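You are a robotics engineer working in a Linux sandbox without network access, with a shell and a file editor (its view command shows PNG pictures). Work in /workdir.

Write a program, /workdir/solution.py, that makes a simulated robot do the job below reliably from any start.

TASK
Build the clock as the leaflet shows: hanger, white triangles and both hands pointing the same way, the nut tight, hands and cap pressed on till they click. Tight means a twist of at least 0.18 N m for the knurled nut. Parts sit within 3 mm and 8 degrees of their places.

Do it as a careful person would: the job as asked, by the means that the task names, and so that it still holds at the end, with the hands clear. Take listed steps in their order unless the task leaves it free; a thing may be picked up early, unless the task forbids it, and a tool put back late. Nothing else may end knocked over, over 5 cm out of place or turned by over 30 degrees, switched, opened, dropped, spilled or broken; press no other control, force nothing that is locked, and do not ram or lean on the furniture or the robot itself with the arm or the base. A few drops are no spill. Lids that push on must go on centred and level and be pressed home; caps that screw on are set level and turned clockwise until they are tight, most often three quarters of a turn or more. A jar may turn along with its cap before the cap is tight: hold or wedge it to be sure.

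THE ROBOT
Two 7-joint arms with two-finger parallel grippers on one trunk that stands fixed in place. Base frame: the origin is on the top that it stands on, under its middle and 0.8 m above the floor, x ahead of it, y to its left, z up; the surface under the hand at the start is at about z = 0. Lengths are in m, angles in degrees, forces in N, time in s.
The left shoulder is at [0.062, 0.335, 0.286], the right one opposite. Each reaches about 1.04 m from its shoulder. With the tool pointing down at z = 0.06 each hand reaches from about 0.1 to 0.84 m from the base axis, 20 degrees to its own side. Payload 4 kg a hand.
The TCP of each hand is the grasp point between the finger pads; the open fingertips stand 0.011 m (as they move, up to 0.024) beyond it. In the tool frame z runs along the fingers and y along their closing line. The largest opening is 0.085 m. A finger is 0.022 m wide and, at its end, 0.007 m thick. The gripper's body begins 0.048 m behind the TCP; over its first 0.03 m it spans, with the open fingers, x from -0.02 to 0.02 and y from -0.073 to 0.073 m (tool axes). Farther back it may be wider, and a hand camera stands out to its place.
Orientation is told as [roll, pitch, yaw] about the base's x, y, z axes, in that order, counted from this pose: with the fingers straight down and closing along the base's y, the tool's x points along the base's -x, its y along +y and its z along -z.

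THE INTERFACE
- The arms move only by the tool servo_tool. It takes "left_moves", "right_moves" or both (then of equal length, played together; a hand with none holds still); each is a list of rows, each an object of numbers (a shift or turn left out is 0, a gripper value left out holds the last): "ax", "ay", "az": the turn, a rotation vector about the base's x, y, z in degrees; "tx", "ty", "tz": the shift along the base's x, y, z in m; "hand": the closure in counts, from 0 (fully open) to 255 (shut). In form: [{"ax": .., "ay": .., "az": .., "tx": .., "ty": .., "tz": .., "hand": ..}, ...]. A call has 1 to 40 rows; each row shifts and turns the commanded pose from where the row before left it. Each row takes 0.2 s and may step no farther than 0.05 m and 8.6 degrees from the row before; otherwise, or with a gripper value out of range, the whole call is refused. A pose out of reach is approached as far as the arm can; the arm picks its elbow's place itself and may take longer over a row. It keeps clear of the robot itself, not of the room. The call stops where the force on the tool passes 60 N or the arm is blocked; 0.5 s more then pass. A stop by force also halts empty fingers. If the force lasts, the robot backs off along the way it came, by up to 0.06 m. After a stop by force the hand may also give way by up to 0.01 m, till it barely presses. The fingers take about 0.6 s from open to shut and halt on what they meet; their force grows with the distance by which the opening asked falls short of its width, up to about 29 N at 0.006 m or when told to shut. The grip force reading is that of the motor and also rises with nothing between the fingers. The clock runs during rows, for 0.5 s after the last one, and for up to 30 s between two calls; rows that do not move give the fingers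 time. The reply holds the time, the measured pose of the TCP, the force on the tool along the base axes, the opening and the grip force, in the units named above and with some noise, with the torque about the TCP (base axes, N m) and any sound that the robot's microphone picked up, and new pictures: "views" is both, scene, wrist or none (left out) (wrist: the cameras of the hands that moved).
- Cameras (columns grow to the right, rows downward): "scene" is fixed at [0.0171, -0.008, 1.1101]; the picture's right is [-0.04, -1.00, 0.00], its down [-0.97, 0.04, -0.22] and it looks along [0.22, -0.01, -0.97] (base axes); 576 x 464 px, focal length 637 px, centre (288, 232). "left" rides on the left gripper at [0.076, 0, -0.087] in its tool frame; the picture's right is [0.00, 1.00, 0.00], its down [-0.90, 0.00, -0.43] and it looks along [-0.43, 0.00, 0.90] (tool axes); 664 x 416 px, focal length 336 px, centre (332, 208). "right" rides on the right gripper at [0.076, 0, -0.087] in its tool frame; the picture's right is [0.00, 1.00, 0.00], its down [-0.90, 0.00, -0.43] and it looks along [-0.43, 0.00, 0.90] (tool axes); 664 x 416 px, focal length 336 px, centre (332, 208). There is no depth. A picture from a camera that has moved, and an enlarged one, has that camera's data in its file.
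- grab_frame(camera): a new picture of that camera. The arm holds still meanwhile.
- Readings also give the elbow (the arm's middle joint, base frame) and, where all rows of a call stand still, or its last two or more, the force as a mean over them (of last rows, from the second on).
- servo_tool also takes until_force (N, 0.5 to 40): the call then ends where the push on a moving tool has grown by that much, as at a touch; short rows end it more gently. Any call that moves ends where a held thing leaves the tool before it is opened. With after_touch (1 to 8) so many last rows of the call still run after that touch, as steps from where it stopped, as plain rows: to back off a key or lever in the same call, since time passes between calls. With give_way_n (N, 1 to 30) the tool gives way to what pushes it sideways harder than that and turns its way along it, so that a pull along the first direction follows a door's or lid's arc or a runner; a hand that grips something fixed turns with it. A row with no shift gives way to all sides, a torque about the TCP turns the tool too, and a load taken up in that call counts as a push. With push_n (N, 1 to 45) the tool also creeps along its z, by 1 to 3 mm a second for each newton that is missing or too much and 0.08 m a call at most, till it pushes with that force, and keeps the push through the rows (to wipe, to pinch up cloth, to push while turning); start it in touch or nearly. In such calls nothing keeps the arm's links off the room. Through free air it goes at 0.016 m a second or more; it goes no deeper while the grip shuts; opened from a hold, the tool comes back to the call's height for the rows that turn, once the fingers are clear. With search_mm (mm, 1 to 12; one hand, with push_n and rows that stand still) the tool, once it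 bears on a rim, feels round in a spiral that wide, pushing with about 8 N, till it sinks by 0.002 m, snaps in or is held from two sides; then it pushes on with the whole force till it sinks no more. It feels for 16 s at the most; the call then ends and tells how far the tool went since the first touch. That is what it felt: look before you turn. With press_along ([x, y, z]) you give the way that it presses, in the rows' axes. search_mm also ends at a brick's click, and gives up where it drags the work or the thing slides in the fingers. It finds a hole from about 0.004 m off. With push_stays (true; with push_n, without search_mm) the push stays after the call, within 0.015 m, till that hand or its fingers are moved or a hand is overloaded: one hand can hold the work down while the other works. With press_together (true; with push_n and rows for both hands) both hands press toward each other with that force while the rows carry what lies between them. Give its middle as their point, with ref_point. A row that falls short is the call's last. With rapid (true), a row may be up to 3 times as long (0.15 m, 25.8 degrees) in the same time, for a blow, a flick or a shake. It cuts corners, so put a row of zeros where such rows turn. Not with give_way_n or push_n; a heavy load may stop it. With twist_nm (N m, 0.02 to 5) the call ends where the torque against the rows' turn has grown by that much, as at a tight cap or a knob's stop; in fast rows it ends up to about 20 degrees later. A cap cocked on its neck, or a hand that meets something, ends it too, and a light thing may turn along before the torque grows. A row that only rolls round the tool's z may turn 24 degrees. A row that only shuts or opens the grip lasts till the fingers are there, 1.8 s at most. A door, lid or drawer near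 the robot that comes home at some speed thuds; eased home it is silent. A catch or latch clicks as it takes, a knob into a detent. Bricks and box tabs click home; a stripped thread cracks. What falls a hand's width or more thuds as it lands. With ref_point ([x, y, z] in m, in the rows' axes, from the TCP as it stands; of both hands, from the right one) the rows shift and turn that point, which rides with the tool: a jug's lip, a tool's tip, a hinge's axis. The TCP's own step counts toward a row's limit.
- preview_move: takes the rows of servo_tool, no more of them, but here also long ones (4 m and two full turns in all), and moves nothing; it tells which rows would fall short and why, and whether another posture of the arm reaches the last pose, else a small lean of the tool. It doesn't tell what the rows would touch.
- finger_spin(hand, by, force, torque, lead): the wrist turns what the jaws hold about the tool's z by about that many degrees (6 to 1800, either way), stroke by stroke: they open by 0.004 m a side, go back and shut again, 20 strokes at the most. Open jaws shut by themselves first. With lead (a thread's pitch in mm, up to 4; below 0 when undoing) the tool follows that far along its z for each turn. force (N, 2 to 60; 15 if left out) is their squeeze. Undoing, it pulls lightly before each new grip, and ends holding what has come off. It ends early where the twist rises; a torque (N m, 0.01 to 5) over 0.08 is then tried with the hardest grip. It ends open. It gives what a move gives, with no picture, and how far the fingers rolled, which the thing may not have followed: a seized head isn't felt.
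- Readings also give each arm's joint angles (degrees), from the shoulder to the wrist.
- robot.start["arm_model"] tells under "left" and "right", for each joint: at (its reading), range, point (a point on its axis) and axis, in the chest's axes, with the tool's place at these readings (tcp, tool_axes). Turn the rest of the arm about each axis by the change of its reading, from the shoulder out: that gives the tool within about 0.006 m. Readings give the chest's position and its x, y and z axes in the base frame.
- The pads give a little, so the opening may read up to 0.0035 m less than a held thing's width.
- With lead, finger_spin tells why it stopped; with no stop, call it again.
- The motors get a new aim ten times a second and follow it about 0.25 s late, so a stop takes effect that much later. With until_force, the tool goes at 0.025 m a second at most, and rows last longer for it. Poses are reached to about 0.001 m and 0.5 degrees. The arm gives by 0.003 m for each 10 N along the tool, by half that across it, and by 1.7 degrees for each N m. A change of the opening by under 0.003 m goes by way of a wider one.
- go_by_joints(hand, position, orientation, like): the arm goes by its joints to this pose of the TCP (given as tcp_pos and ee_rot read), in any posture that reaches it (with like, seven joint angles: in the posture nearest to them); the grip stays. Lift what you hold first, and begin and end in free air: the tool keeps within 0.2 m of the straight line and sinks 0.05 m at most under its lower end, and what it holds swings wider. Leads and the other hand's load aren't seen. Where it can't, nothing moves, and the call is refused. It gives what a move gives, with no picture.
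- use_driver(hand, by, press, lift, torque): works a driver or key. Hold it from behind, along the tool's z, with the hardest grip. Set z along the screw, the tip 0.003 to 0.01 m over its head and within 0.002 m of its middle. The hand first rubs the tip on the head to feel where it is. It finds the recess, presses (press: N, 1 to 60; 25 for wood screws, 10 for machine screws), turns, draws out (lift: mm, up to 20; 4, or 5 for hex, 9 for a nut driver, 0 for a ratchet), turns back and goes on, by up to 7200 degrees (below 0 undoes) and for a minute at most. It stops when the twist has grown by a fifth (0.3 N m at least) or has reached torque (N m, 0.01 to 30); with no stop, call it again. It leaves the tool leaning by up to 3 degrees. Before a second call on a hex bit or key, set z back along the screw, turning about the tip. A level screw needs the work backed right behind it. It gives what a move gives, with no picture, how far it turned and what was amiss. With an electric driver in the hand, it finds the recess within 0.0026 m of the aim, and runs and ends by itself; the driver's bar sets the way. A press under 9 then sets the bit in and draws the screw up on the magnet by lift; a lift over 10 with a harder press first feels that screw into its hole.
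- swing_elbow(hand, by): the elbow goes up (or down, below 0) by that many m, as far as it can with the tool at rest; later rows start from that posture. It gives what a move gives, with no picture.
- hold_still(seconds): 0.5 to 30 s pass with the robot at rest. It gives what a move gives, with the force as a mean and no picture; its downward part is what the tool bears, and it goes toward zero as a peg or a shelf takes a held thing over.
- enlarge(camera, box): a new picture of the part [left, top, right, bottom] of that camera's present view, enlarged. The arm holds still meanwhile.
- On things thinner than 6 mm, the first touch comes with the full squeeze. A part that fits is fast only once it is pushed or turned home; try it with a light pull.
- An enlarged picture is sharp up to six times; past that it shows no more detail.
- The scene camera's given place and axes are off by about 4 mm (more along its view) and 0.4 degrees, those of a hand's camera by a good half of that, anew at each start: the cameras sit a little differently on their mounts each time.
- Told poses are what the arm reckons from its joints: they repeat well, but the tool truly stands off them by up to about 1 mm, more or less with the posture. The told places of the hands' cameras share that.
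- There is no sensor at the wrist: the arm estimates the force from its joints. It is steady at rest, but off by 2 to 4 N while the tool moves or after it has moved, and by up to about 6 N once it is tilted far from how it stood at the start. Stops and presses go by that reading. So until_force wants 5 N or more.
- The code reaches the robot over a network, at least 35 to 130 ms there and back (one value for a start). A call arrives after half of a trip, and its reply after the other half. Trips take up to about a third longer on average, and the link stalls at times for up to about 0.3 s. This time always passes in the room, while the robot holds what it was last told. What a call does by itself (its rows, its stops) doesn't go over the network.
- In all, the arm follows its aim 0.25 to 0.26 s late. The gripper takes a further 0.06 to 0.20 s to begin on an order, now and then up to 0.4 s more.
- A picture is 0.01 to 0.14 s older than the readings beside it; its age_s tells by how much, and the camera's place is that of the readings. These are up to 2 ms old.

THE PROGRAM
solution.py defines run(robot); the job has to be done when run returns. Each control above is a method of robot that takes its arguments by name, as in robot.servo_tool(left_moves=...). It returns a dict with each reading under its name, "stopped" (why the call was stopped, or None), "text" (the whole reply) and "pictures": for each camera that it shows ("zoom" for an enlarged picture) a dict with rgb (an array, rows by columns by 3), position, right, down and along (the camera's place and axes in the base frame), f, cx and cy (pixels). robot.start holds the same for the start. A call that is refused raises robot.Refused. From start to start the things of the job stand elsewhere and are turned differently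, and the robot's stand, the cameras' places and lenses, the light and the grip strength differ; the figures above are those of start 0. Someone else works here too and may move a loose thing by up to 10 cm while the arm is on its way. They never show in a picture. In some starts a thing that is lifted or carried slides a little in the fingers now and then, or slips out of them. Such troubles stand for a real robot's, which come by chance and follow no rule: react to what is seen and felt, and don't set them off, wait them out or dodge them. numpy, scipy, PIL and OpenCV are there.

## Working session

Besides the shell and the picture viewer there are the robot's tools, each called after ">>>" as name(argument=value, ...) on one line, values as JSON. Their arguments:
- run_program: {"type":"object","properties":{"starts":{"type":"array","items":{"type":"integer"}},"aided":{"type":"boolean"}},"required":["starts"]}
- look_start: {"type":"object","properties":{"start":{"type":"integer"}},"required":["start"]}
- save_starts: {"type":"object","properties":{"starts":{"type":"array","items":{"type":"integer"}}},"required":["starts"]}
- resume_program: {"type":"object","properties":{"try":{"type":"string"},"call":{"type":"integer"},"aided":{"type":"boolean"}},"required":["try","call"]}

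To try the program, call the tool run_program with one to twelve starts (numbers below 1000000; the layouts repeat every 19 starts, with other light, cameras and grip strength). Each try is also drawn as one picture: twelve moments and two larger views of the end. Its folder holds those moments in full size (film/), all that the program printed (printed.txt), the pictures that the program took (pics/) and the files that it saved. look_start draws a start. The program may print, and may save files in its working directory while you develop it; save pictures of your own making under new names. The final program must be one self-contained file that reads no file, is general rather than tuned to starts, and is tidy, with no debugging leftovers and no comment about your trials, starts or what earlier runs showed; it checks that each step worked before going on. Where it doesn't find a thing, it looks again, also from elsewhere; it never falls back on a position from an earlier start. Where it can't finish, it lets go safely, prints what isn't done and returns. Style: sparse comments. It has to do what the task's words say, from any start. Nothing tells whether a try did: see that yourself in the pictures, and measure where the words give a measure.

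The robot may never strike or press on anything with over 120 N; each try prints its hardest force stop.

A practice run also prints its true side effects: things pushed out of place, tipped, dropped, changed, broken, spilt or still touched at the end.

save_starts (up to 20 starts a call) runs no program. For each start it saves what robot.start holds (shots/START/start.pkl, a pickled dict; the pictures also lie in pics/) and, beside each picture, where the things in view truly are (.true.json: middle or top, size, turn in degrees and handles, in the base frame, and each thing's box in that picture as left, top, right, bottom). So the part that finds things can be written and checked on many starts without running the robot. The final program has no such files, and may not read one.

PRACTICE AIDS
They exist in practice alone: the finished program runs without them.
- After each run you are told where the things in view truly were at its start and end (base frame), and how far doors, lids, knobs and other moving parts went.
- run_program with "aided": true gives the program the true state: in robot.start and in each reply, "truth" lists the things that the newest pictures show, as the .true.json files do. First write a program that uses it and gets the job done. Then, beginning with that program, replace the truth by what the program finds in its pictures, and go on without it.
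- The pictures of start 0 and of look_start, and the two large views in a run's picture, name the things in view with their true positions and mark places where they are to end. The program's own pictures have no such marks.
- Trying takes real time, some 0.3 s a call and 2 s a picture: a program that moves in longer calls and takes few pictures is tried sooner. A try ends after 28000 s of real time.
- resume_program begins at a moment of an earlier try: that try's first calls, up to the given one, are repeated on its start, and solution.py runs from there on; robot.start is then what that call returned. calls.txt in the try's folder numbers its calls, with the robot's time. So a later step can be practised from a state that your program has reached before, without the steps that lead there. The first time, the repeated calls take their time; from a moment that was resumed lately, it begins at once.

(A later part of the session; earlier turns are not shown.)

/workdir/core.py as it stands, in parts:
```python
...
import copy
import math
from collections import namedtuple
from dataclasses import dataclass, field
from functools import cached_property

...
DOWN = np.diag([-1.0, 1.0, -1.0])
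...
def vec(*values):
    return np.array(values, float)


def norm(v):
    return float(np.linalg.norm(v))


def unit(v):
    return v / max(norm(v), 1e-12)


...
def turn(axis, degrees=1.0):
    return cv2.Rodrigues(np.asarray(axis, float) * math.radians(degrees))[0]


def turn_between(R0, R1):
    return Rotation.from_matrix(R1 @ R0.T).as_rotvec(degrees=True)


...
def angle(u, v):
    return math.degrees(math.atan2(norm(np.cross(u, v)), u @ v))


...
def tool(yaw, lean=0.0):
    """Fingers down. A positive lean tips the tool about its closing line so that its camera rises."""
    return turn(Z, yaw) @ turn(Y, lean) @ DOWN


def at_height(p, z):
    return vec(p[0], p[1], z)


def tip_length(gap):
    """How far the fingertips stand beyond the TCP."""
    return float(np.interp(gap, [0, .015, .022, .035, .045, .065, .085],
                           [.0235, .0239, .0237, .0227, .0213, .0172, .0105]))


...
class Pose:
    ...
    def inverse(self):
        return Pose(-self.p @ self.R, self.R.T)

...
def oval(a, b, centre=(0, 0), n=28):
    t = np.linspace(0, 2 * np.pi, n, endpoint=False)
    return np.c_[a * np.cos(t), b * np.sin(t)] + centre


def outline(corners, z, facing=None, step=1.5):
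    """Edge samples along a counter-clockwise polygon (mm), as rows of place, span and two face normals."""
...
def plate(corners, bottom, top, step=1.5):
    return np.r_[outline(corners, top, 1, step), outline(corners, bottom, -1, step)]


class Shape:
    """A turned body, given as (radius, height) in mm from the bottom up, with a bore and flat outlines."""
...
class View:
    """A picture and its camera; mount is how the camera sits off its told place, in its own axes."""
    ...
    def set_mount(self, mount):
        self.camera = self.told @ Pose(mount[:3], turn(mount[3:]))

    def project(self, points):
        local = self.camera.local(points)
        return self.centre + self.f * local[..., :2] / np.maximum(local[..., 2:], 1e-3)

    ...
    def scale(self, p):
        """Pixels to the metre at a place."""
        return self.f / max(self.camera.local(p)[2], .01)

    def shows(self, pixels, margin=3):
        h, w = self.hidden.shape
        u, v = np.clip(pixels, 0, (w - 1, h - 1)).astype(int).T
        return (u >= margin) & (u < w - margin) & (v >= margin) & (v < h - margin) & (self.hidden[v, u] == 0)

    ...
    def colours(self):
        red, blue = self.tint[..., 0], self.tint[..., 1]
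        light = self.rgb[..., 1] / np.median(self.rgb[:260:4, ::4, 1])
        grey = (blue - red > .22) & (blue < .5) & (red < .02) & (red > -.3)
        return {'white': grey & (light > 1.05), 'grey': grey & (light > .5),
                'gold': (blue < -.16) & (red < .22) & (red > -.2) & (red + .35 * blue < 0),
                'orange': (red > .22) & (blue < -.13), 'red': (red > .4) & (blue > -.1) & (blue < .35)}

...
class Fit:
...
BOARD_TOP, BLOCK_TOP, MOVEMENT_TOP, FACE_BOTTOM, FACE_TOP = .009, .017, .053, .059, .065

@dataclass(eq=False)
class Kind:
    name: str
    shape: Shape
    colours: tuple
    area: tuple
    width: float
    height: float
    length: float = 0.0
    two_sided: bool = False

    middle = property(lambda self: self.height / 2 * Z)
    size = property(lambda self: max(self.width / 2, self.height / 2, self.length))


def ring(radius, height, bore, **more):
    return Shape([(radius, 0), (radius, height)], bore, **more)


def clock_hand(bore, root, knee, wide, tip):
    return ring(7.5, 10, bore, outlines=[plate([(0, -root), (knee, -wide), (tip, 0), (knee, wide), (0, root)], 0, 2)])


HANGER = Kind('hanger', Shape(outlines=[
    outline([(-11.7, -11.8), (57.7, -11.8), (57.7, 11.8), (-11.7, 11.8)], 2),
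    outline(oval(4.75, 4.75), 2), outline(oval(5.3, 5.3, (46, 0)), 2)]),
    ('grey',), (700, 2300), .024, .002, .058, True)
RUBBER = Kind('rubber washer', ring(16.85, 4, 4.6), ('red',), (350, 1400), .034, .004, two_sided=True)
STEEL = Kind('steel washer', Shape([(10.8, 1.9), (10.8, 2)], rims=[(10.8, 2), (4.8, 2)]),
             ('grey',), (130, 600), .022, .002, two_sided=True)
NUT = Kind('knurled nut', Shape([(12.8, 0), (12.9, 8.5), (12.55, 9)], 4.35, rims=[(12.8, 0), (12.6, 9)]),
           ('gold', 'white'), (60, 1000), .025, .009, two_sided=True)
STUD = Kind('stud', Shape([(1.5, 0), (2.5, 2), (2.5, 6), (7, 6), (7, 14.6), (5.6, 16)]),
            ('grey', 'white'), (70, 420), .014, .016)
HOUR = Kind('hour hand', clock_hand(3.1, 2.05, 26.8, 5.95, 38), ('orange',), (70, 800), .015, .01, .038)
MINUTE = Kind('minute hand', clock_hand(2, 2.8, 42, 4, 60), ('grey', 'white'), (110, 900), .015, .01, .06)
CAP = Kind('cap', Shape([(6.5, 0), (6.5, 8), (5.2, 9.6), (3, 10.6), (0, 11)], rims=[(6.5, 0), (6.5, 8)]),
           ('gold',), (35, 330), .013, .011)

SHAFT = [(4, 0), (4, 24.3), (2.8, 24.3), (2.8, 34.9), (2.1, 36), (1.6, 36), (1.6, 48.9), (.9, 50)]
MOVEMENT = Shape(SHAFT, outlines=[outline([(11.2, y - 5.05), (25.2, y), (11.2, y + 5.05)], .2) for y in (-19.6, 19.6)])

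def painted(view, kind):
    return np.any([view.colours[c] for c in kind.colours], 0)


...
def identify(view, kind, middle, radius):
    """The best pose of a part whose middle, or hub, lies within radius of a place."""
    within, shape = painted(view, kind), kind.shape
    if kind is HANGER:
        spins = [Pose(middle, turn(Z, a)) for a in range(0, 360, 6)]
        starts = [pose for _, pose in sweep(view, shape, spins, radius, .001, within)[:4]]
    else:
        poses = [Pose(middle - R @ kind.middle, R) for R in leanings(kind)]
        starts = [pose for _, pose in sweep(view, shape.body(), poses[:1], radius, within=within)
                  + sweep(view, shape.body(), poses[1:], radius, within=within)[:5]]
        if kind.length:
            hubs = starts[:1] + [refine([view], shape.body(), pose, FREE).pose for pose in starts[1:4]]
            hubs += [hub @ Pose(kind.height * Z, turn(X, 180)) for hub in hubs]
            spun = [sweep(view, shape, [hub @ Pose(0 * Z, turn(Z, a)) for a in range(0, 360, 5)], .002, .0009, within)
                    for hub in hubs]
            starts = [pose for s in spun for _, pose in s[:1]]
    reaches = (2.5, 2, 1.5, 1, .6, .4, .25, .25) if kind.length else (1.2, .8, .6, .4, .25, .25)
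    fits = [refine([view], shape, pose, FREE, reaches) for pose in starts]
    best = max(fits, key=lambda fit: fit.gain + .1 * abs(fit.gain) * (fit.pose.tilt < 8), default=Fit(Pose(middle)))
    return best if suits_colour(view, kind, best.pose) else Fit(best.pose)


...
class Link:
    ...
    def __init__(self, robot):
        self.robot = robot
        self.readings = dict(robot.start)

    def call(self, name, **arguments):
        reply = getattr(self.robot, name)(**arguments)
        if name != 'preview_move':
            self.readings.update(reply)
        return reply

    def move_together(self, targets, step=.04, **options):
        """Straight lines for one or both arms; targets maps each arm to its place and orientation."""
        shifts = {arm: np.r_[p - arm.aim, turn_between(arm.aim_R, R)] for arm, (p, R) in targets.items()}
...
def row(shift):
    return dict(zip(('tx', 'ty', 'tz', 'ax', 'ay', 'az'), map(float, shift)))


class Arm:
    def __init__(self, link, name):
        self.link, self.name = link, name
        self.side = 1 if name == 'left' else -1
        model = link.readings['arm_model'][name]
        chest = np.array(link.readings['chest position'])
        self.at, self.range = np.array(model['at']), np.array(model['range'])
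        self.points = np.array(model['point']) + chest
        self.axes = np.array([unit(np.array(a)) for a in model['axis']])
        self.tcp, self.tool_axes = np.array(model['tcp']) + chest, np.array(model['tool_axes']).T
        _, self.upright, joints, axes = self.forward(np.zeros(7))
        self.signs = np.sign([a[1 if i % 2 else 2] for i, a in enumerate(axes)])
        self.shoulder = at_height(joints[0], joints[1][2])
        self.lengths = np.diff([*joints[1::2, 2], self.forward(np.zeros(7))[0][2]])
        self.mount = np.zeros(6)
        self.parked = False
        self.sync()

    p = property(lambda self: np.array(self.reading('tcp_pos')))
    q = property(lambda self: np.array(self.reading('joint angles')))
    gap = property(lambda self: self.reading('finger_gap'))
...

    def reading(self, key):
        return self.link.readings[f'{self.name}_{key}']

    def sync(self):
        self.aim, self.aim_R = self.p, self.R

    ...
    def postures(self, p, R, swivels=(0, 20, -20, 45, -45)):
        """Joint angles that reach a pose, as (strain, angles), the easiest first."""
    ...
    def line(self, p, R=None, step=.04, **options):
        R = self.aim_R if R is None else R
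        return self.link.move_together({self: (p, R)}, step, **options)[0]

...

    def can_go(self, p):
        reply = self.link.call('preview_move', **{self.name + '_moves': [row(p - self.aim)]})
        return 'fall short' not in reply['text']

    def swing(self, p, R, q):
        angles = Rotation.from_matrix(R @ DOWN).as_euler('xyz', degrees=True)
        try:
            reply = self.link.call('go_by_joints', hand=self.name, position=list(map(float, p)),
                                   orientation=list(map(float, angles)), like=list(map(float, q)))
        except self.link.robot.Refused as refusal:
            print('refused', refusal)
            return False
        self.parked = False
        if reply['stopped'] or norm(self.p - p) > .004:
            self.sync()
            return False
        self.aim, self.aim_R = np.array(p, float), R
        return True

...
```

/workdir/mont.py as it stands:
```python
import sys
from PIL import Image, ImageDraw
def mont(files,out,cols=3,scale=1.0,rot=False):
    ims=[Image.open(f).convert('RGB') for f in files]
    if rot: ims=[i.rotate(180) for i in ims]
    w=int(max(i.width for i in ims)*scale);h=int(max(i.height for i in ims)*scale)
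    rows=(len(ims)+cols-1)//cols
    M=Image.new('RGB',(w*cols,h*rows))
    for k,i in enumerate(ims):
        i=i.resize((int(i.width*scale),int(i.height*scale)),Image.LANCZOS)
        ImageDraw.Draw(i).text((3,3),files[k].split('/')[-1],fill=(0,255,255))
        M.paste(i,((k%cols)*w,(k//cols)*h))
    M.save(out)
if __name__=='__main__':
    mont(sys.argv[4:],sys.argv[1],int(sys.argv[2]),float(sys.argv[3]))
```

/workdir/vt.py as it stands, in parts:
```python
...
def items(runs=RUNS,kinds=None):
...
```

View /workdir/v/a.png

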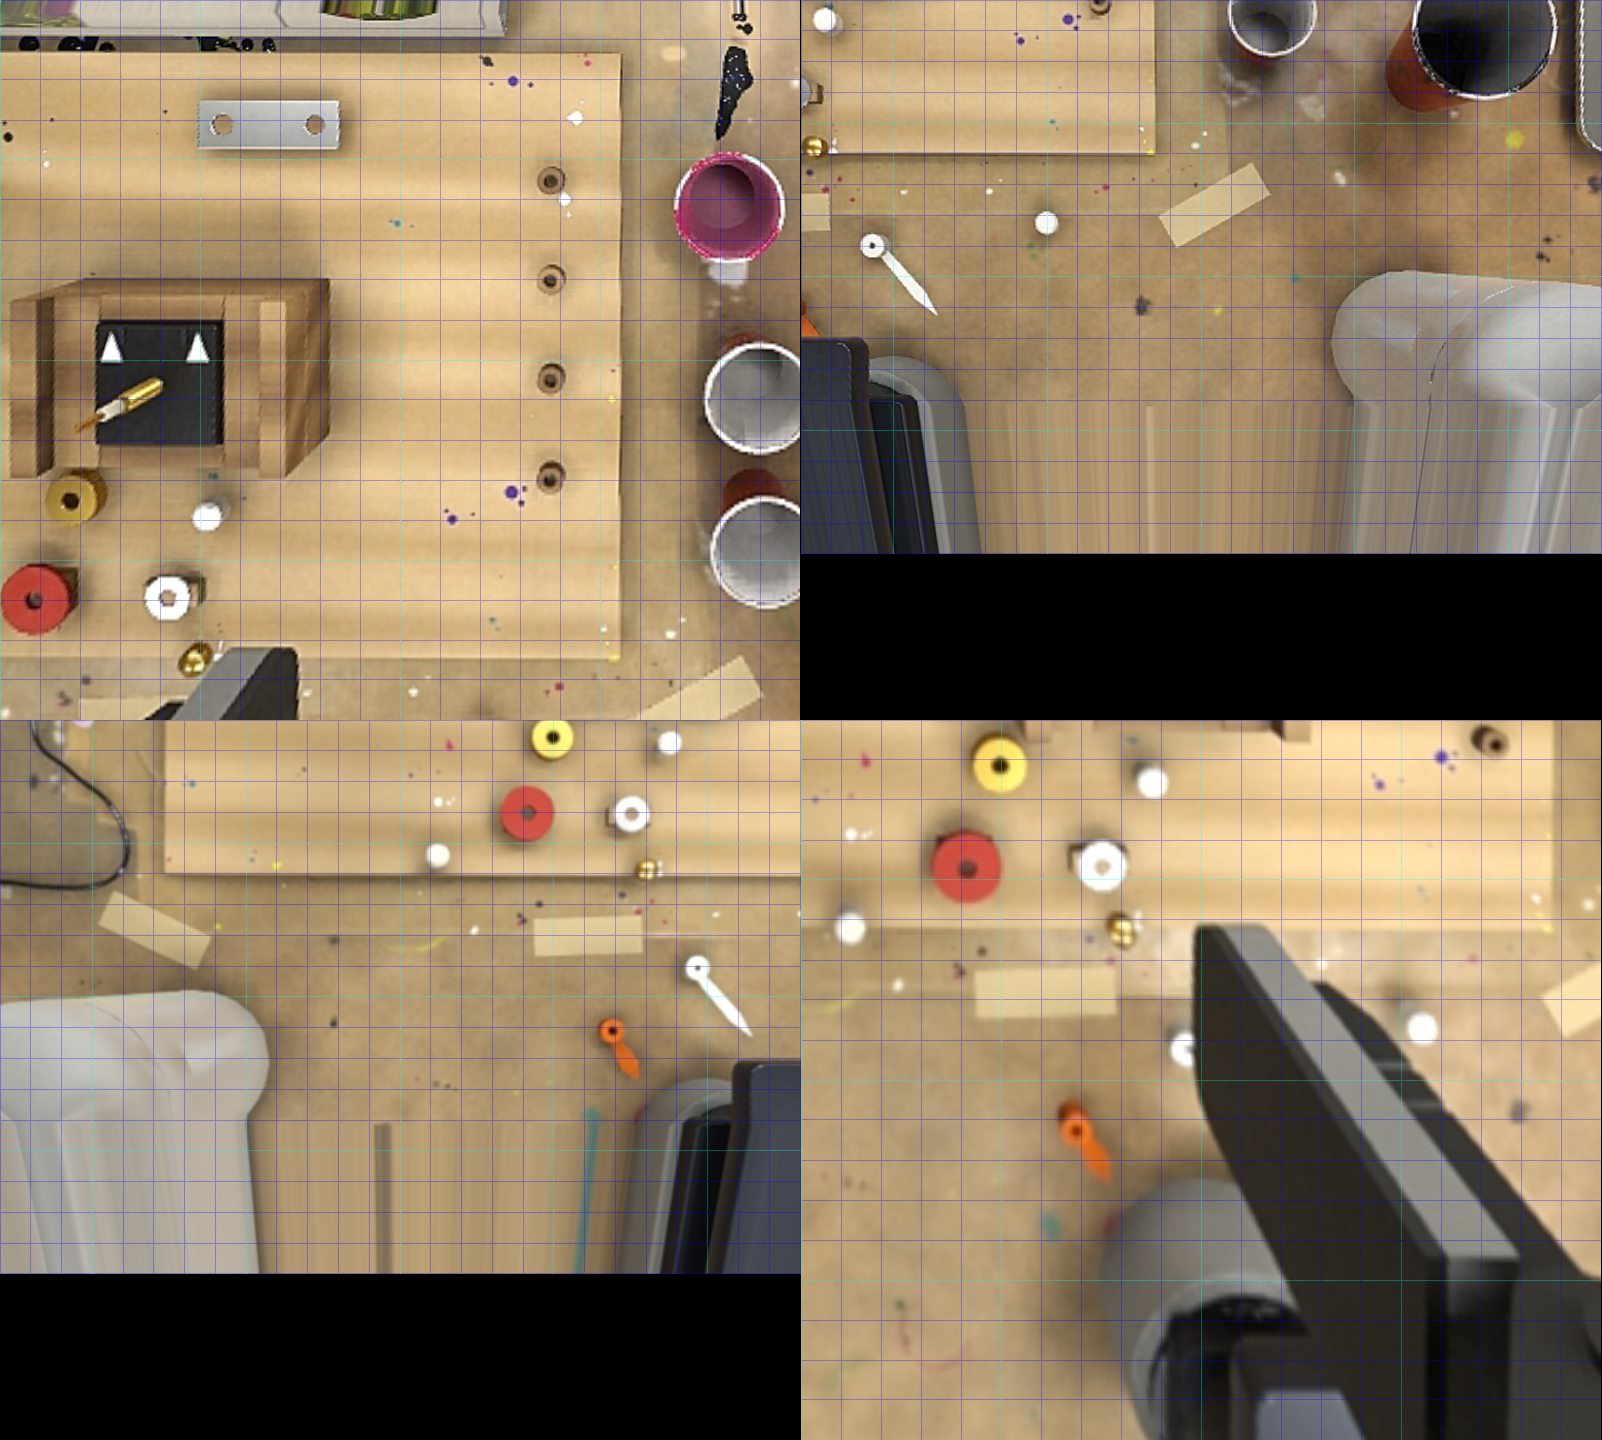

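```bash
cd /workdir; ls runs/016_start6 runs/016_start6/film runs/016_start6/pics| head -40; python mont.py v/a.png 2 1 runs/016_start6/film/$(ls runs/016_start6/film | tail -1) runs/018_start14/film/$(ls runs/018_start14/film | sed -n 6p)
```

```text
runs/016_start6:
calls.txt
film
film.png
pics
printed.txt
solution.py

runs/016_start6/film:
00_202s.png
01_213s.png
02_242s.png
03_257s.png
04_272s.png
05_304s.png
06_321s.png
07_362s.png
08_382s.png
09_403s.png
10_451s.png
11_471s.png

runs/016_start6/pics:
275_zoom.json
275_zoom.png
280_zoom.json
280_zoom.png
283_zoom.json
283_zoom.png
285_zoom.json
285_zoom.png
290_zoom.json
290_zoom.png
293_zoom.json
293_zoom.png
302_zoom.json
302_zoom.png
304_zoom.json
304_zoom.png
308_zoom.json
```

View /workdir/v/a.png

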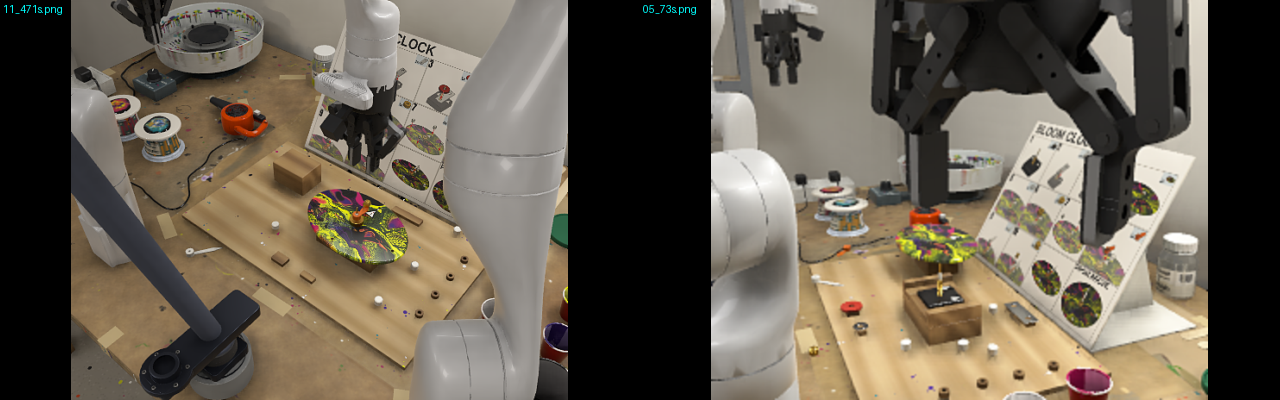

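```bash
cd /workdir; grep -h -i -A2 "rolled\|twist" runs/01[0-6]_start6/printed.txt | cut -c1-420 | head -40; grep -h "STOPPED" runs/0*/printed.txt | cut -c1-260 | sed 's/[0-9.]\+/N/g' | sort | uniq -c | sort -rn | head; grep -h "finger_spin" runs/01[1-6]_start6/calls.txt | cut -c1-200 | sort -u
```

```text
   TEXT ['fingers rolled: 360.0', 'strokes: 3']
spin r t 160.9 p [ 0.336  -0.0109  0.0977] rot [-0.1, 0.1, 179.6] F [ 0.5 -0.4 -0.5] T [0.16, 0.11, 0.01] gap 0.0358 g 0.0
   TRUE knurled nut [0.335, -0.011, 0.077] 158.0 0 [0.073, 0.082]
--
   TEXT ['fingers rolled: 720.0', 'strokes: 6']
spin r t 220.6 p [ 0.3353 -0.0101  0.0963] rot [-0.9, -0.3, 179.8] F [-1.1 -1.4 -0.9] T [0.46, -0.14, 0.11] gap 0.0371 g 0.0
   TRUE knurled nut [0.335, -0.01, 0.075] 158.0 0 [0.07, 0.079]
--
STOPPED finger_spin the twist at the wrist rose to the torque asked for
   TEXT ['fingers rolled: 311.0', 'strokes: 4']
spin r t 267.0 p [ 0.3339 -0.0093  0.0904] rot [0.0, 0.2, -20.1] F [-0.7 -0.9 -0.4] T [0.22, -0.16, 0.07] gap 0.0381 g 0.1
   TRUE knurled nut [0.335, -0.01, 0.071] 139.0 0 [0.066, 0.075]
--
right_joint angles: [12.2, 48.3, -60.1, 107.3, 50.8, 56.4, 64.3]; right_elbow: [0.365, -0.273, 0.5702]; chest position: [0.0001, 0.0002, 0.2856]; chest axes: [[1.0, 0.0, 0.0], [0.0, 1.0, 0.0], [0.0, 0.0, 1.0]]; fingers rolled: 311.0; strokes: 4; stopped: the twist at the wrist rose to the torque asked for
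regrip r t 269.6 p [ 0.3339 -0.0093  0.0904] rot [0.0, 0.2, -20.1] F [-0.6 -0.6 -0.2] T [0.27, -0.18, 0.16] gap 0.024 g 21.0
turn r t 271.0 p [ 0.3338 -0.0092  0.0904] rot [0.0, 0.2, -21.9] F [-0.5 -0.9 -0.1] T [0.4, -0.05, 0.14] gap 0.024 g 20.5
--
STOPPED finger_spin the twist at the wrist rose to the torque asked for
   TEXT ['fingers rolled: 145.0', 'strokes: 3']
spin r t 280.8 p [ 0.334  -0.0106  0.0887] rot [0.0, -0.1, 24.4] F [ 0.3 -0.9 -0.7] T [0.18, 0.07, 0.12] gap 0.0371 g 0.1
   TRUE knurled nut [0.334, -0.011, 0.071] 4.0 1 [0.066, 0.076]
--
STOPPED finger_spin the twist at the wrist rose to the torque asked for
   TEXT ['fingers rolled: 352.0', 'strokes: 5']
spin r t 320.9 p [ 0.3345 -0.0107  0.089 ] rot [-0.3, -0.1, -159.1] F [-0.1  0.8 -0.7] T [0.04, -0.04, 0.01] gap 0.0365 g 0.0
   TRUE knurled nut [0.334, -0.011, 0.071] 1.0 1 [0.066, 0.076]
     20 STOPPED servo_tool stopped in row N (right hand): the force on the tool changed by as much as was asked; the commanded pose now lies on the row's line, as far along as the tool got
      8 STOPPED servo_tool stopped in row N (right hand): the torque grew by the amount asked; the commanded pose is now the measured one
      3 STOPPED servo_tool stopped in row N (right hand): it sank and bears again, or is held from two sides; the commanded pose is now the measured one
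      3 STOPPED finger_spin the twist at the wrist rose to the torque asked for
      1 STOPPED servo_tool stopped in row N (right hand): the held thing left the tool; the commanded pose is now the measured one
      1 STOPPED servo_tool stopped in row N (left hand): the held thing left the tool; the commanded pose is now the measured one
      1 STOPPED servo_tool stopped in row N (left hand): the force on the tool changed by as much as was asked; the commanded pose now lies on the row's line, as far along as the tool got
171 267.0 s finger_spin
182 280.8 s finger_spin
184 320.9 s finger_spin
```

```bash
cd /workdir; python - <<'E'
s=open('src/a_base.py').read()
s=s.replace("from functools import cached_property","from functools import cache, cached_property")
open('src/a_base.py','w').write(s)

s=open('src/b_fit.py').read()
s=s.replace("'orange': (red > .22) & (blue < -.13), 'red': (red > .4) & (blue > -.1) & (blue < .35)}",
 "'orange': (red > .17) & (blue < .02) & (red - blue > .28),\n                'red': (red > .4) & (blue > -.1) & (blue < .35), 'dark': grey,\n                'table': (np.abs(red) < .11) & (np.abs(blue + .02) < .14) & (light > .3)}")
open('src/b_fit.py','w').write(s)

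s=open('src/b_kit.py').read()
a=s.index('@dataclass(eq=False)'); b=s.index('def painted')
s=s[:a]+'''@dataclass(eq=False)
class Kind:
    """A sort of part. Its origin is the bottom of its axis, and a blade or strap runs along its x."""
    name: str
    shape: Shape
    colours: tuple
    area: tuple  # of its patch of colour, mm2
    width: float
    height: float
    grip: tuple  # the heights between which the pads can take it
    tips: float  # the height that the fingertips go down to
    length: float = 0.0
    two_sided: bool = False

    middle = property(lambda self: self.height / 2 * Z)
    size = property(lambda self: max(self.width / 2, self.height / 2, self.length))

    @cached_property
    def points(self):
        turned = [np.c_[oval(r, r, n=12), np.full(12, z)] for r, z in self.shape.profile]
        flat = self.shape.lines[::4, :3]
        return np.concatenate([*turned, flat, flat * (1, 1, 0)])


def clock_hand(bore, root, knee, wide, tip):
    blade = plate([(0, -root), (knee, -wide), (tip, 0), (knee, wide), (0, root)], 0, 2)
    return Shape([(7.35, 0), (7.5, 9.5), (7.2, 10)], bore, [blade], rims=[(7.35, 0), (7.35, 10)])


HANGER = Kind('hanger', Shape(outlines=[outline([(-11.7, -11.8), (57.7, -11.8), (57.7, 11.8), (-11.7, 11.8)], 2),
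                                        outline(oval(4.75, 4.75), 2), outline(oval(5.3, 5.3, (46, 0)), 2)]),
              ('grey',), (700, 2300), .024, .002, (0, .002), -.002, .058, True)
RUBBER = Kind('rubber washer', Shape([(16.85, 0), (16.85, 4)], 4.6),
              ('red',), (350, 1400), .034, .004, (0, .004), -.0005, two_sided=True)
STEEL = Kind('steel washer', Shape([(10.7, 0), (10.7, 2)], rims=[(10.7, 2), (4.8, 2)]),
             ('grey',), (130, 600), .022, .002, (0, .002), -.003, two_sided=True)
NUT = Kind('knurled nut', Shape([(12.8, 0), (12.9, 8.5), (12.55, 9)], 4.35, rims=[(12.8, 0), (12.6, 9)]),
           ('gold', 'white'), (60, 1000), .025, .009, (0, .009), .0015, two_sided=True)
STUD = Kind('stud', Shape([(1.5, 0), (2.5, 2), (2.5, 6), (7, 6), (7, 14.6), (5.6, 16)]),
            ('grey', 'white'), (70, 420), .014, .016, (.006, .0146), .0075)
HOUR = Kind('hour hand', clock_hand(3.1, 2.05, 26.8, 5.9, 38),
            ('orange',), (70, 800), .015, .01, (0, .01), .003, .038)
MINUTE = Kind('minute hand', clock_hand(2, 2.8, 42, 4, 60),
              ('grey', 'white'), (110, 900), .015, .01, (0, .01), .003, .06)
CAP = Kind('cap', Shape([(6.5, 0), (6.5, 8), (5.2, 9.6), (3, 10.6), (0, 11)], rims=[(6.5, 0), (2, 0), (6.5, 8)]),
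           ('gold',), (35, 330), .013, .011, (0, .008), .0015)
LOOSE = {NUT: 1, STUD: 4, HOUR: 1, MINUTE: 1, CAP: 1}

SHAFT = [(4, 0), (4, 24.3), (2.8, 24.3), (2.8, 34.9), (2.1, 36), (1.6, 36), (1.6, 48.9), (.9, 50)]
MOVEMENT = Shape(SHAFT, outlines=[outline([(11.2, y - 5.05), (25.2, y), (11.2, y + 5.05)], .2) for y in (-19.6, 19.6)])
STUD_HOLES = [vec(.058, 0, 0), vec(0, -.088, 0), vec(-.058, 0, 0), vec(0, .088, 0)]
HOLE = Shape(outlines=[outline(oval(2.8, 2.8, n=20), 6)])
FACE = Shape(outlines=[outline(oval(72, 105, n=96), 4, step=5), outline([(30, -8.2), (48.5, 0), (30, 8.2)], 6.2)]
             + [outline(oval(2.8, 2.8, hole[:2] * 1000, 12), 6) for hole in STUD_HOLES])


def shaft_above(level, hub=False):
    """What still shows of the shaft when parts are stacked on it up to a height."""
    cut = (level - MOVEMENT_TOP) * 1000
    rest = [(r, z) for r, z in SHAFT if z > cut]
    return Shape([(rest[0][0], cut)] + rest, outlines=[outline(oval(7.35, 7.35), cut)] * hub, rims=rest)


'''+s[b:]
s=s.replace("fit.gain + .1 * abs(fit.gain) * (fit.pose.tilt < 8)","fit.gain + bonus * abs(fit.gain) * (fit.pose.tilt < 10)")
s=s.replace("    best = max(fits, key=lambda fit: fit.gain + bonus * abs(fit.gain) * (fit.pose.tilt < 10), default=Fit(Pose(middle)))",
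"    flat_bonus = .4 if kind is STEEL else .15\n    best = max(fits, key=lambda fit: fit.gain + flat_bonus * abs(fit.gain) * (fit.pose.tilt < 10),\n               default=Fit(Pose(middle)))")
s=s.replace("        if kind.length:\n            hubs","        if kind.length:\n            hubs")
open('src/b_kit.py','w').write(s)

s=open('src/c_arm.py').read()
s=s.replace("        self.readings = dict(robot.start)\n","        self.readings = dict(robot.start)\n        self.sounds = []\n")
s=s.replace("            self.readings.update(reply)\n","            self.readings.update(reply)\n            self.sounds += re.findall(r'heard: ([^;\\n]*)', reply['text'])\n            if reply['stopped']: print('   stop', name, reply['stopped'][:110])  #dbg\n")
s=s.replace("        self.mount = np.zeros(6)\n","        self.mount, self.ground = np.zeros(6), None\n        self.load = np.zeros((0, 3))\n")
s=s.replace("    def reading(self, key):","    pose = property(lambda self: Pose(self.p, self.R))\n\n    def reading(self, key):").replace("@ DOWN)\n\n    pose =","@ DOWN)\n    pose =")
s=s.replace("        except self.link.robot.Refused as refusal:\n            print('refused', refusal)\n","        except self.link.robot.Refused as refusal:\n            print('   refused', refusal)  #dbg\n")
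s=s.replace("        return 'fall short' not in reply['text']","        if 'fall short' in reply['text']: print('   short', reply['text'][:200])  #dbg\n        return 'fall short' not in reply['text']")
s=s.replace('''    def can_go(self, p):''','''    def follow(self, poses):
        """Runs through the poses without stopping."""
        rows, p, R = [], self.aim, self.aim_R
        for pose in poses:
            shift = np.r_[pose.p - p, turn_between(R, pose.R)]
            n = max(math.ceil(norm(shift[:3]) / .04), math.ceil(norm(shift[3:]) / 8), 1)
            rows += [row(shift / n)] * n
            p, R = pose.p, pose.R
        self.parked = False
        for first in range(0, len(rows), 40):
            reply = self.link.call('servo_tool', **{self.name + '_moves': rows[first:first + 40]})
            if reply['stopped'] or 'out of reach' in reply['text']:
                print('   follow', re.findall(r'.{60}out of reach.{100}', reply['text']))  #dbg
                self.sync()
                return False
        self.aim, self.aim_R = p, R
        return True

    def can_go(self, p):''')
s+='''
    def touch_down(self, by, force=6):
        """Moves on until something is met; True if it was. The force estimate wanders, so a touch is felt twice."""
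        end, before = self.aim + by, self.force
        for _ in range(3):
            if self.line(end, until_force=force):
                return False
            self.link.call('hold_still', seconds=.5)
            if (before - self.force) @ unit(by) > .4 * force:
                break
        return True

    def look(self, at=None, span=.06):
        """A picture from the hand's camera; given a place, enlarged to show about span metres round it."""
        if at is None:
            picture = self.link.call('grab_frame', camera=self.name)['pictures'][self.name]
        else:
            wide = self.lens.moved(self.pose @ self.bracket, self.mount)
            size = vec(*wide.hidden.shape[::-1])
            half = size / 2 / np.clip(size[1] / (span * wide.scale(at)), 1, 6)
            middle = np.clip(wide.project(at), half, size - half)
            box = [float(v) for v in (*(middle - half), *(middle + half))]
            picture = self.link.call('enlarge', camera=self.name, box=box)['pictures']['zoom']
        return View(picture, self.mount, self.ground)


def creep(targets, way=-Z, steps=(.006, .003, 0)):
    """Brings each arm to its pose in short steps along a way, taking out the sideways error as it goes."""
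    fixes = {arm: np.zeros(3) for arm in targets}
    for back in steps:
        for arm in targets:
            arm.parked = False
        aims = {arm: (pose.p - way * back + fixes[arm], pose.R) for arm, pose in targets.items()}
        if not arm.link.move_together(aims)[0]:
            return False
        for arm, pose in targets.items():
            error = pose.p - arm.p
            fixes[arm] += .8 * (error - way * (error @ way))
    return True


@cache
def gripper_boxes(gap):
    """The hand as boxes in the tool's axes, each as two corners and a fitting spacing of points."""
    g, tip = gap / 2, tip_length(gap)
    fingers = [(.011, g, g + .007, 0, .019, .006), (.0135, g, g + .018, .019, .038, .009),
               (.0195, g, g + .032, .038, .058, .012)]
    boxes = [((-x, s * y0, tip - h0), (x, s * y1, tip - h1), step)
             for x, y0, y1, h0, h1, step in fingers for s in (1, -1)]
    body = [(-.0195, .0195, .066, .058, .1), (-.0375, .0375, .05, .1, .15), (.035, .095, .03, .095, .135),
            (-.042, .042, .042, .15, .33)]
    return boxes + [((x0, -y, tip - h0), (x1, y, tip - h1), h1 / 7) for x0, x1, y, h0, h1 in body]


def box_points(low, high, step):
    ticks = [np.linspace(a, b, math.ceil(abs(b - a) / step) + 1) for a, b in zip(low, high)]
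    points = np.stack(np.meshgrid(*ticks), -1).reshape(-1, 3)
    return points[(np.isclose(points, low) | np.isclose(points, high)).any(1)]


@cache
def gripper(gap):
    """Points on the hand, and the room that each should have."""
    points = np.concatenate([box_points(*box) for box in gripper_boxes(gap)])
    return points, np.minimum(.0007 + .06 * (tip_length(gap) - points[:, 2]), .012)

'''
s=s.replace("        self.parked = False\n        self.sync()\n","        self.parked = False\n        self.sync()\n        self.lens = View(link.readings['pictures'][name], self.mount)\n        self.bracket = self.pose.inverse() @ self.lens.told\n")
s=s.replace("            wide = self.lens.moved(self.pose @ self.bracket, self.mount)\n","            wide = self.lens\n            wide.told = self.pose @ self.bracket\n            wide.set_mount(self.mount)\n")
open('src/c_arm.py','w').write(s)
s=open('src/a_base.py').read()
s=s.replace("import math\n","import math\nimport re\n")
open('src/a_base.py','w').write(s)
E
cat > src/d_bench.py <<'E'

# ---------------------------------------------------------------- what stands on the bench

@dataclass
class Solid:
    """A box, or if round an upright oval cylinder."""
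    pose: Pose
    half: np.ndarray
    round: bool = False

    def distance(self, points):
        local = np.abs(self.pose.local(points))
        over = local - self.half
        if self.round:
            k, slope = (np.hypot(*(local[:, :2] / self.half[:2] ** n).T) + 1e-9 for n in (1, 2))
            over = np.c_[k * (k - 1) / slope, over[:, 2]]
        return np.linalg.norm(np.maximum(over, 0), axis=1) + np.minimum(over.max(1), 0)


def block(frame, x, y, half_x, half_y, bottom, top, round=False):
    return Solid(frame @ Pose(vec(x, y, (bottom + top) / 2)), vec(half_x, half_y, (top - bottom) / 2), round)


def distance(solids, points):
    return np.min([s.distance(points) for s in solids] + [np.ones(len(points))], 0)


BASE = Pose(np.zeros(3))
TABLE = block(BASE, 0, 0, 2, 2, -1, 0)
MAST = [block(BASE, 0, 0, .053, .053, 0, .09, True), block(BASE, -.01, 0, .087, .036, .075, .11),
        block(BASE, .012, 0, .035, .035, 0, 1.2, True)]


@dataclass(eq=False)
class Part:
    kind: Kind
    pose: Pose
    placed: bool = False

    middle = property(lambda self: self.pose(self.kind.middle))

    def solids(self):
        kind, spare = self.kind, .001 if self.placed else .003
        r = kind.width / 2 + spare
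        solids = [block(self.pose, 0, 0, r, r, 0, kind.height, True)]
        if kind.length:
            solids.append(block(self.pose, kind.length / 2, 0, kind.length / 2, .012 if kind is HANGER else .006, 0, .002))
        return solids


class Clutter:
    """Cups, pots and tools beside the board: space is free where some picture shows bare table behind it."""
    CORNER, CELL, SIZE = vec(.14, -.6, .004), .006, (76, 200, 16)

    def __init__(self):
        self.seen, self.free = np.zeros((2, *self.SIZE), bool)
        self.room = np.ones(self.SIZE, np.float32)

    def carve(self, view, board):
        cells = self.CORNER + self.CELL * np.moveaxis(np.indices(self.SIZE), 0, -1).reshape(-1, 3)
        bare = cv2.morphologyEx(view.colours['table'].astype(np.uint8), cv2.MORPH_OPEN, np.ones((3, 3), np.uint8))
        bare = cv2.morphologyEx(bare, cv2.MORPH_CLOSE, cv2.getStructuringElement(cv2.MORPH_ELLIPSE, (19, 19)))
        pixels = view.project(cells)
        shown = view.shows(pixels) & (board.distance(cells * (1, 1, 0)) > .004)
        u, v = pixels[shown].astype(int).T
        self.seen.flat[shown] = True
        self.free.flat[np.flatnonzero(shown)[bare[v, u] > 0]] = True
        solid = np.logical_and.accumulate(self.seen & ~self.free, 2)
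        self.room = (ndimage.distance_transform_edt(~solid) * self.CELL).astype(np.float32)

    def distance(self, points):
        cells = (points - self.CORNER) / self.CELL
        inside = np.clip(cells, 0, np.array(self.SIZE) - 1)
        return self.room[tuple(np.round(inside).astype(int).T)] + self.CELL * np.linalg.norm(cells - inside, axis=1)


class Bench:
    """The kit's board and all that is known to lie about; frame is the foot of the movement's shaft."""

    def __init__(self, frame):
        self.frame = frame
        self.face = frame @ Pose(vec(.065, .2, FACE_BOTTOM))
        self.face_home = False
        self.clutter = Clutter()
        self.parts = [Part(kind, frame @ Pose(vec(x, y, BLOCK_TOP), turn(Z, 90)))
                      for kind, x, y in ((HANGER, .118, -.058), (RUBBER, -.118, .08), (STEEL, -.118, .015))]

    board = property(lambda self: block(self.frame, 0, .05, .155, .26, -.01, BOARD_TOP))

    def seat(self, z):
        return self.frame @ Pose(z * Z)

    def floors(self):
        """Surfaces whose height is known well, so that fingertips may come close."""
        return [TABLE, self.board] + [block(self.frame, *b, 0, BLOCK_TOP) for b in (
            (.118, -.035, .007, .03), (-.118, .08, .012, .014), (-.118, .015, .007, .014))]

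    def fixtures(self, face=None):
        f, face = self.frame, face or self.face
        leaflet = f @ Pose(vec(.16, .06, 0), turn(Y, 23))
        return [block(f, 0, 0, .042, .064, 0, MOVEMENT_TOP - .001), block(f, 0, 0, .004, .004, 0, .103, True),
                *(block(f, 0, y, .042, .007, 0, FACE_BOTTOM) for y in (-.057, .057)),
                *(block(f, x, -.175, .008, .008, 0, .019, True) for x in (-.06, -.01, .04, .09)),
                block(f, .065, .2, .028, .048, 0, FACE_BOTTOM), block(face, 0, 0, .073, .106, 0, .006, True),
                block(leaflet, .08, 0, .08, .22, 0, .295), *MAST]

    def things(self, but=None, face=None):
        return self.fixtures(face) + [s for part in self.parts if part is not but for s in part.solids()]

    def levels(self, p):
        """Heights at which something flat could lie at a place."""
        found = [] if self.board.distance(at_height(p, 0)[None])[0] < -.004 else [0]
        for s in self.floors()[1:] + self.fixtures()[:-4]:
            if s.distance(at_height(p, s.pose.p[2])[None])[0] < .004:
                found.append(s.pose.p[2] + s.half[2])
        return found

    def loose(self, kind):
        return [part for part in self.parts if part.kind is kind and not part.placed]

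    def could_lie_at(self, p):
        x, y, _ = self.frame.local(p)
        return -.04 < p[0] and abs(p[1]) < .52 and x < (.175 if abs(y - .06) < .21 else .24)

    def free_spots(self, size):
        """Level places with room round them, clear of the face both before and after it is fitted."""
        spots = self.frame(np.array([(x, y, BOARD_TOP) for x in np.arange(-.12, .121, .02)
                                     for y in np.arange(-.18, .281, .02)]))
        solids = self.things() + self.floors()[2:] + [block(pose, 0, 0, .085, .118, -.1, .1, True)
                                                      for pose in (self.seat(0), self.face)]
        room = np.minimum(distance(solids, spots + .005 * Z), -self.board.distance(spots * (1, 1, 0) - .5 * Z) + 1)
        return [(spot, r) for spot, r in zip(spots, room) if r > size]


# ---------------------------------------------------------------- choosing a grip

@dataclass
class Grasp:
    arm: Arm
    pose: Pose
    opening: float
    direct: bool
    cost: float

    def back(self, by):
        return self.pose.p - by * self.pose.R[:, 2]

    @property
    def hover(self):
        return self.back(float(np.clip((.115 - self.pose.p[2]) / -self.pose.R[2, 2], .09, .18)))


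def effort(arm, p, R):
    """The cost of bringing an arm to a pose, and the joint angles there."""
    options = [(strain + np.abs(q - arm.q)[:6].max() / 200 + abs(q[6] - arm.q[6]) / 500, q)
               for strain, q in arm.postures(p, R)]
    return min(options, key=lambda o: o[0], default=(math.inf, None))


def crowding(bench, solids, pose, opening, spared):
    """The cost of having the hand at a pose: infinite if it would touch a known thing, high if near the clutter."""
    points, room = gripper(opening)
    points = pose(points)
    spare = distance(solids, points) - room
    if spare.min() < 0 or (distance(bench.floors(), points) - room).min() < 0:
        return math.inf
    away = np.linalg.norm(points - spared, axis=1) > .022
    clutter = (bench.clutter.distance(points) - room)[away].min()
    return max(0, 1 - spare.min() / .008) + 6 * np.clip(1 - clutter / .012, 0, 1.5)


def plan_grasp(bench, arms, part, goal=None, shunned=(), face=None):
    """The best way to take a part. A direct grip runs along its axis, fit for assembly; any other is for moving it."""
    kind, pose = part.kind, part.pose
    centre = pose(vec(.004 * (kind is HANGER), 0, np.mean(kind.grip)))
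    solids = [s for s in bench.things(part, face) if s.distance(centre[None])[0] < .36]
    ways = []
    for spin in range(0, 360, 180 if kind is HANGER else 10):
        for lean in range(-165, 181, 15):
            R = pose.R @ tool(spin, lean)
            slant, askew = angle(-R[:, 2], Z), abs(R[2, 1])
            across = abs(math.sin(math.radians(spin))) if kind.length else 0
            if slant <= 71 and askew < (.3 if lean else .8):
                ways.append((slant / 60 + 3 * askew + across + (lean != 0) * (3 + abs(lean) / 50), spin, lean, R))
    best = None
    for cost, spin, lean, R in sorted(ways, key=lambda w: w[0]):
        if best and cost > best.cost:
            break
        if any(p is None or norm(p - centre) < .02 and norm(turn_between(R, bad)) < 25 for p, bad in shunned):
            continue
        for opening in (kind.width + .013, kind.width + .007):
            grip = fit_fingers(bench, solids, kind, centre, R, round(opening, 4), lean)
            if grip:
                break
            cost += .7
        else:
            continue
        tool_pose, extra = grip
        eye = tool_pose(vec(.076, 0, -.13))
        hidden = distance(solids, np.linspace(centre + .01 * Z, eye, 30)).min() < 0
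        for arm in arms:
            grasp = Grasp(arm, tool_pose, round(opening, 4), lean == 0, cost + extra + 2 * hidden)
            grasp.cost += effort(arm, grasp.hover, R)[0] + .4 * arm.parked - .8 * arm.side * centre[1]
            if lean == 0 and goal and kind.length and not arm.postures(goal.p + .03 * Z, goal.R @ tool(spin)):
                continue
            if grasp.cost < (best.cost if best else math.inf) and arm.postures(tool_pose.p, R):
                best = grasp
    return best


def fit_fingers(bench, solids, kind, centre, R, opening, lean):
    """Where on the pads the part should lie so that the hand clears everything: the tool's pose, and a cost."""
    deepest = .005 if lean else np.mean(kind.grip) - kind.tips
    shallowest = .0015 if lean else deepest - min(.0035, kind.grip[1] - kind.tips - .0011)
    tip = tip_length(round(kind.width, 4))
    tips = gripper(opening)[0][:]
    tips = tips[tips[:, 2] > tips[:, 2].max() - .001]
    tips = np.r_[tips, tips * (1, kind.width / opening, 0) + tip * Z]
    options = sorted((abs(x) * 90 + (deepest - h) * 250, x, h) for x in (0, .003, .006, .0085)
                     for h in np.linspace(deepest, shallowest, 5))
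    for cost, x, h in options:
        pose = Pose(centre - R @ vec(-x * np.sign(R[2, 0]), 0, tip - h), R)
        if distance(bench.floors(), pose(tips)).min() < .0007:
            continue
        cost += crowding(bench, solids, pose, opening, centre)
        way_out = np.linspace(centre + .012 * Z, centre - .07 * R[:, 2], 8)
        threaded = norm((centre - bench.frame.p)[:2]) < .008
        if cost < math.inf and (threaded or distance(solids, way_out).min() > min(kind.width / 2, .008)):
            return pose, cost
        if x == 0:
            break
    return None


def plan_set_down(bench, arm, kind, held):
    """The tool's pose for letting go of a part on a free spot, as near to upright as the hand can turn it."""
    opening = round(kind.width + .008, 4)
    points = gripper(opening)[0]
    stable = (0, 47, 90) if kind is STUD else (0, 90)
    ways = []
    for lean in np.arange(-44, 68, .5):
        R = tool(0, lean)
        tilt = angle(R @ held.axis, Z)
        foot, hand = (held(kind.points) @ R[2]).min(), ((points @ R[2]) - gripper(opening)[1]).min()
        drop = max(0, foot - hand)
        tipping = kind is STUD and tilt < 20
        ways.append((tilt / 45 + min(abs(tilt - s) for s in stable) / 10 + drop / (.0005 if tipping else .004),
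                     lean, min(foot, hand)))
    _, lean, low = min(ways)
    options = []
    for spot, room in bench.free_spots(.02):
        for yaw in range(0, 360, 30):
            R = tool(yaw, lean)
            p = at_height(spot - R @ held(kind.middle), spot[2] - low)
            options.append((norm(p - arm.p) * 3 + 40 * max(0, .05 - room) + angle(R[:, 0], arm.R[:, 0]) / 200, p, R))
    solids, best = bench.things(), (math.inf, None)
    for cost, p, R in sorted(options, key=lambda o: o[0]):
        if cost > best[0]:
            break
        part = Pose(p, R)(held(kind.points))
        on_board = bench.board.distance(part * (1, 1, 0) + (BOARD_TOP - .008) * Z).max() < -.005
        if on_board and distance(solids + bench.floors()[2:], part).min() > .008 and arm.postures(p, R):
            cost += effort(arm, p + .1 * Z, R)[0] + crowding(bench, solids, Pose(p + .001 * Z, R), opening, p)
            best = min(best, (cost, Pose(p, R)), key=lambda b: b[0])
    return best[1]

E
python - <<'E'
s=open('/workdir/src/d_bench.py').read()
s=s.replace("        room = np.minimum(distance(solids, spots + .005 * Z), -self.board.distance(spots * (1, 1, 0) - .5 * Z) + 1)\n","        room = distance(solids, spots + .005 * Z)\n")
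s=s.replace("gripper(opening)[0][:]","gripper(opening)[0]")
s=s.replace("if any(p is None or norm(p - centre)","if any(norm(p - centre)")
open('/workdir/src/d_bench.py','w').write(s)
E
cat src/*.py > core.py; python -c "import core; print(len(core.gripper(.027)[0]))"
```

```text
712
```

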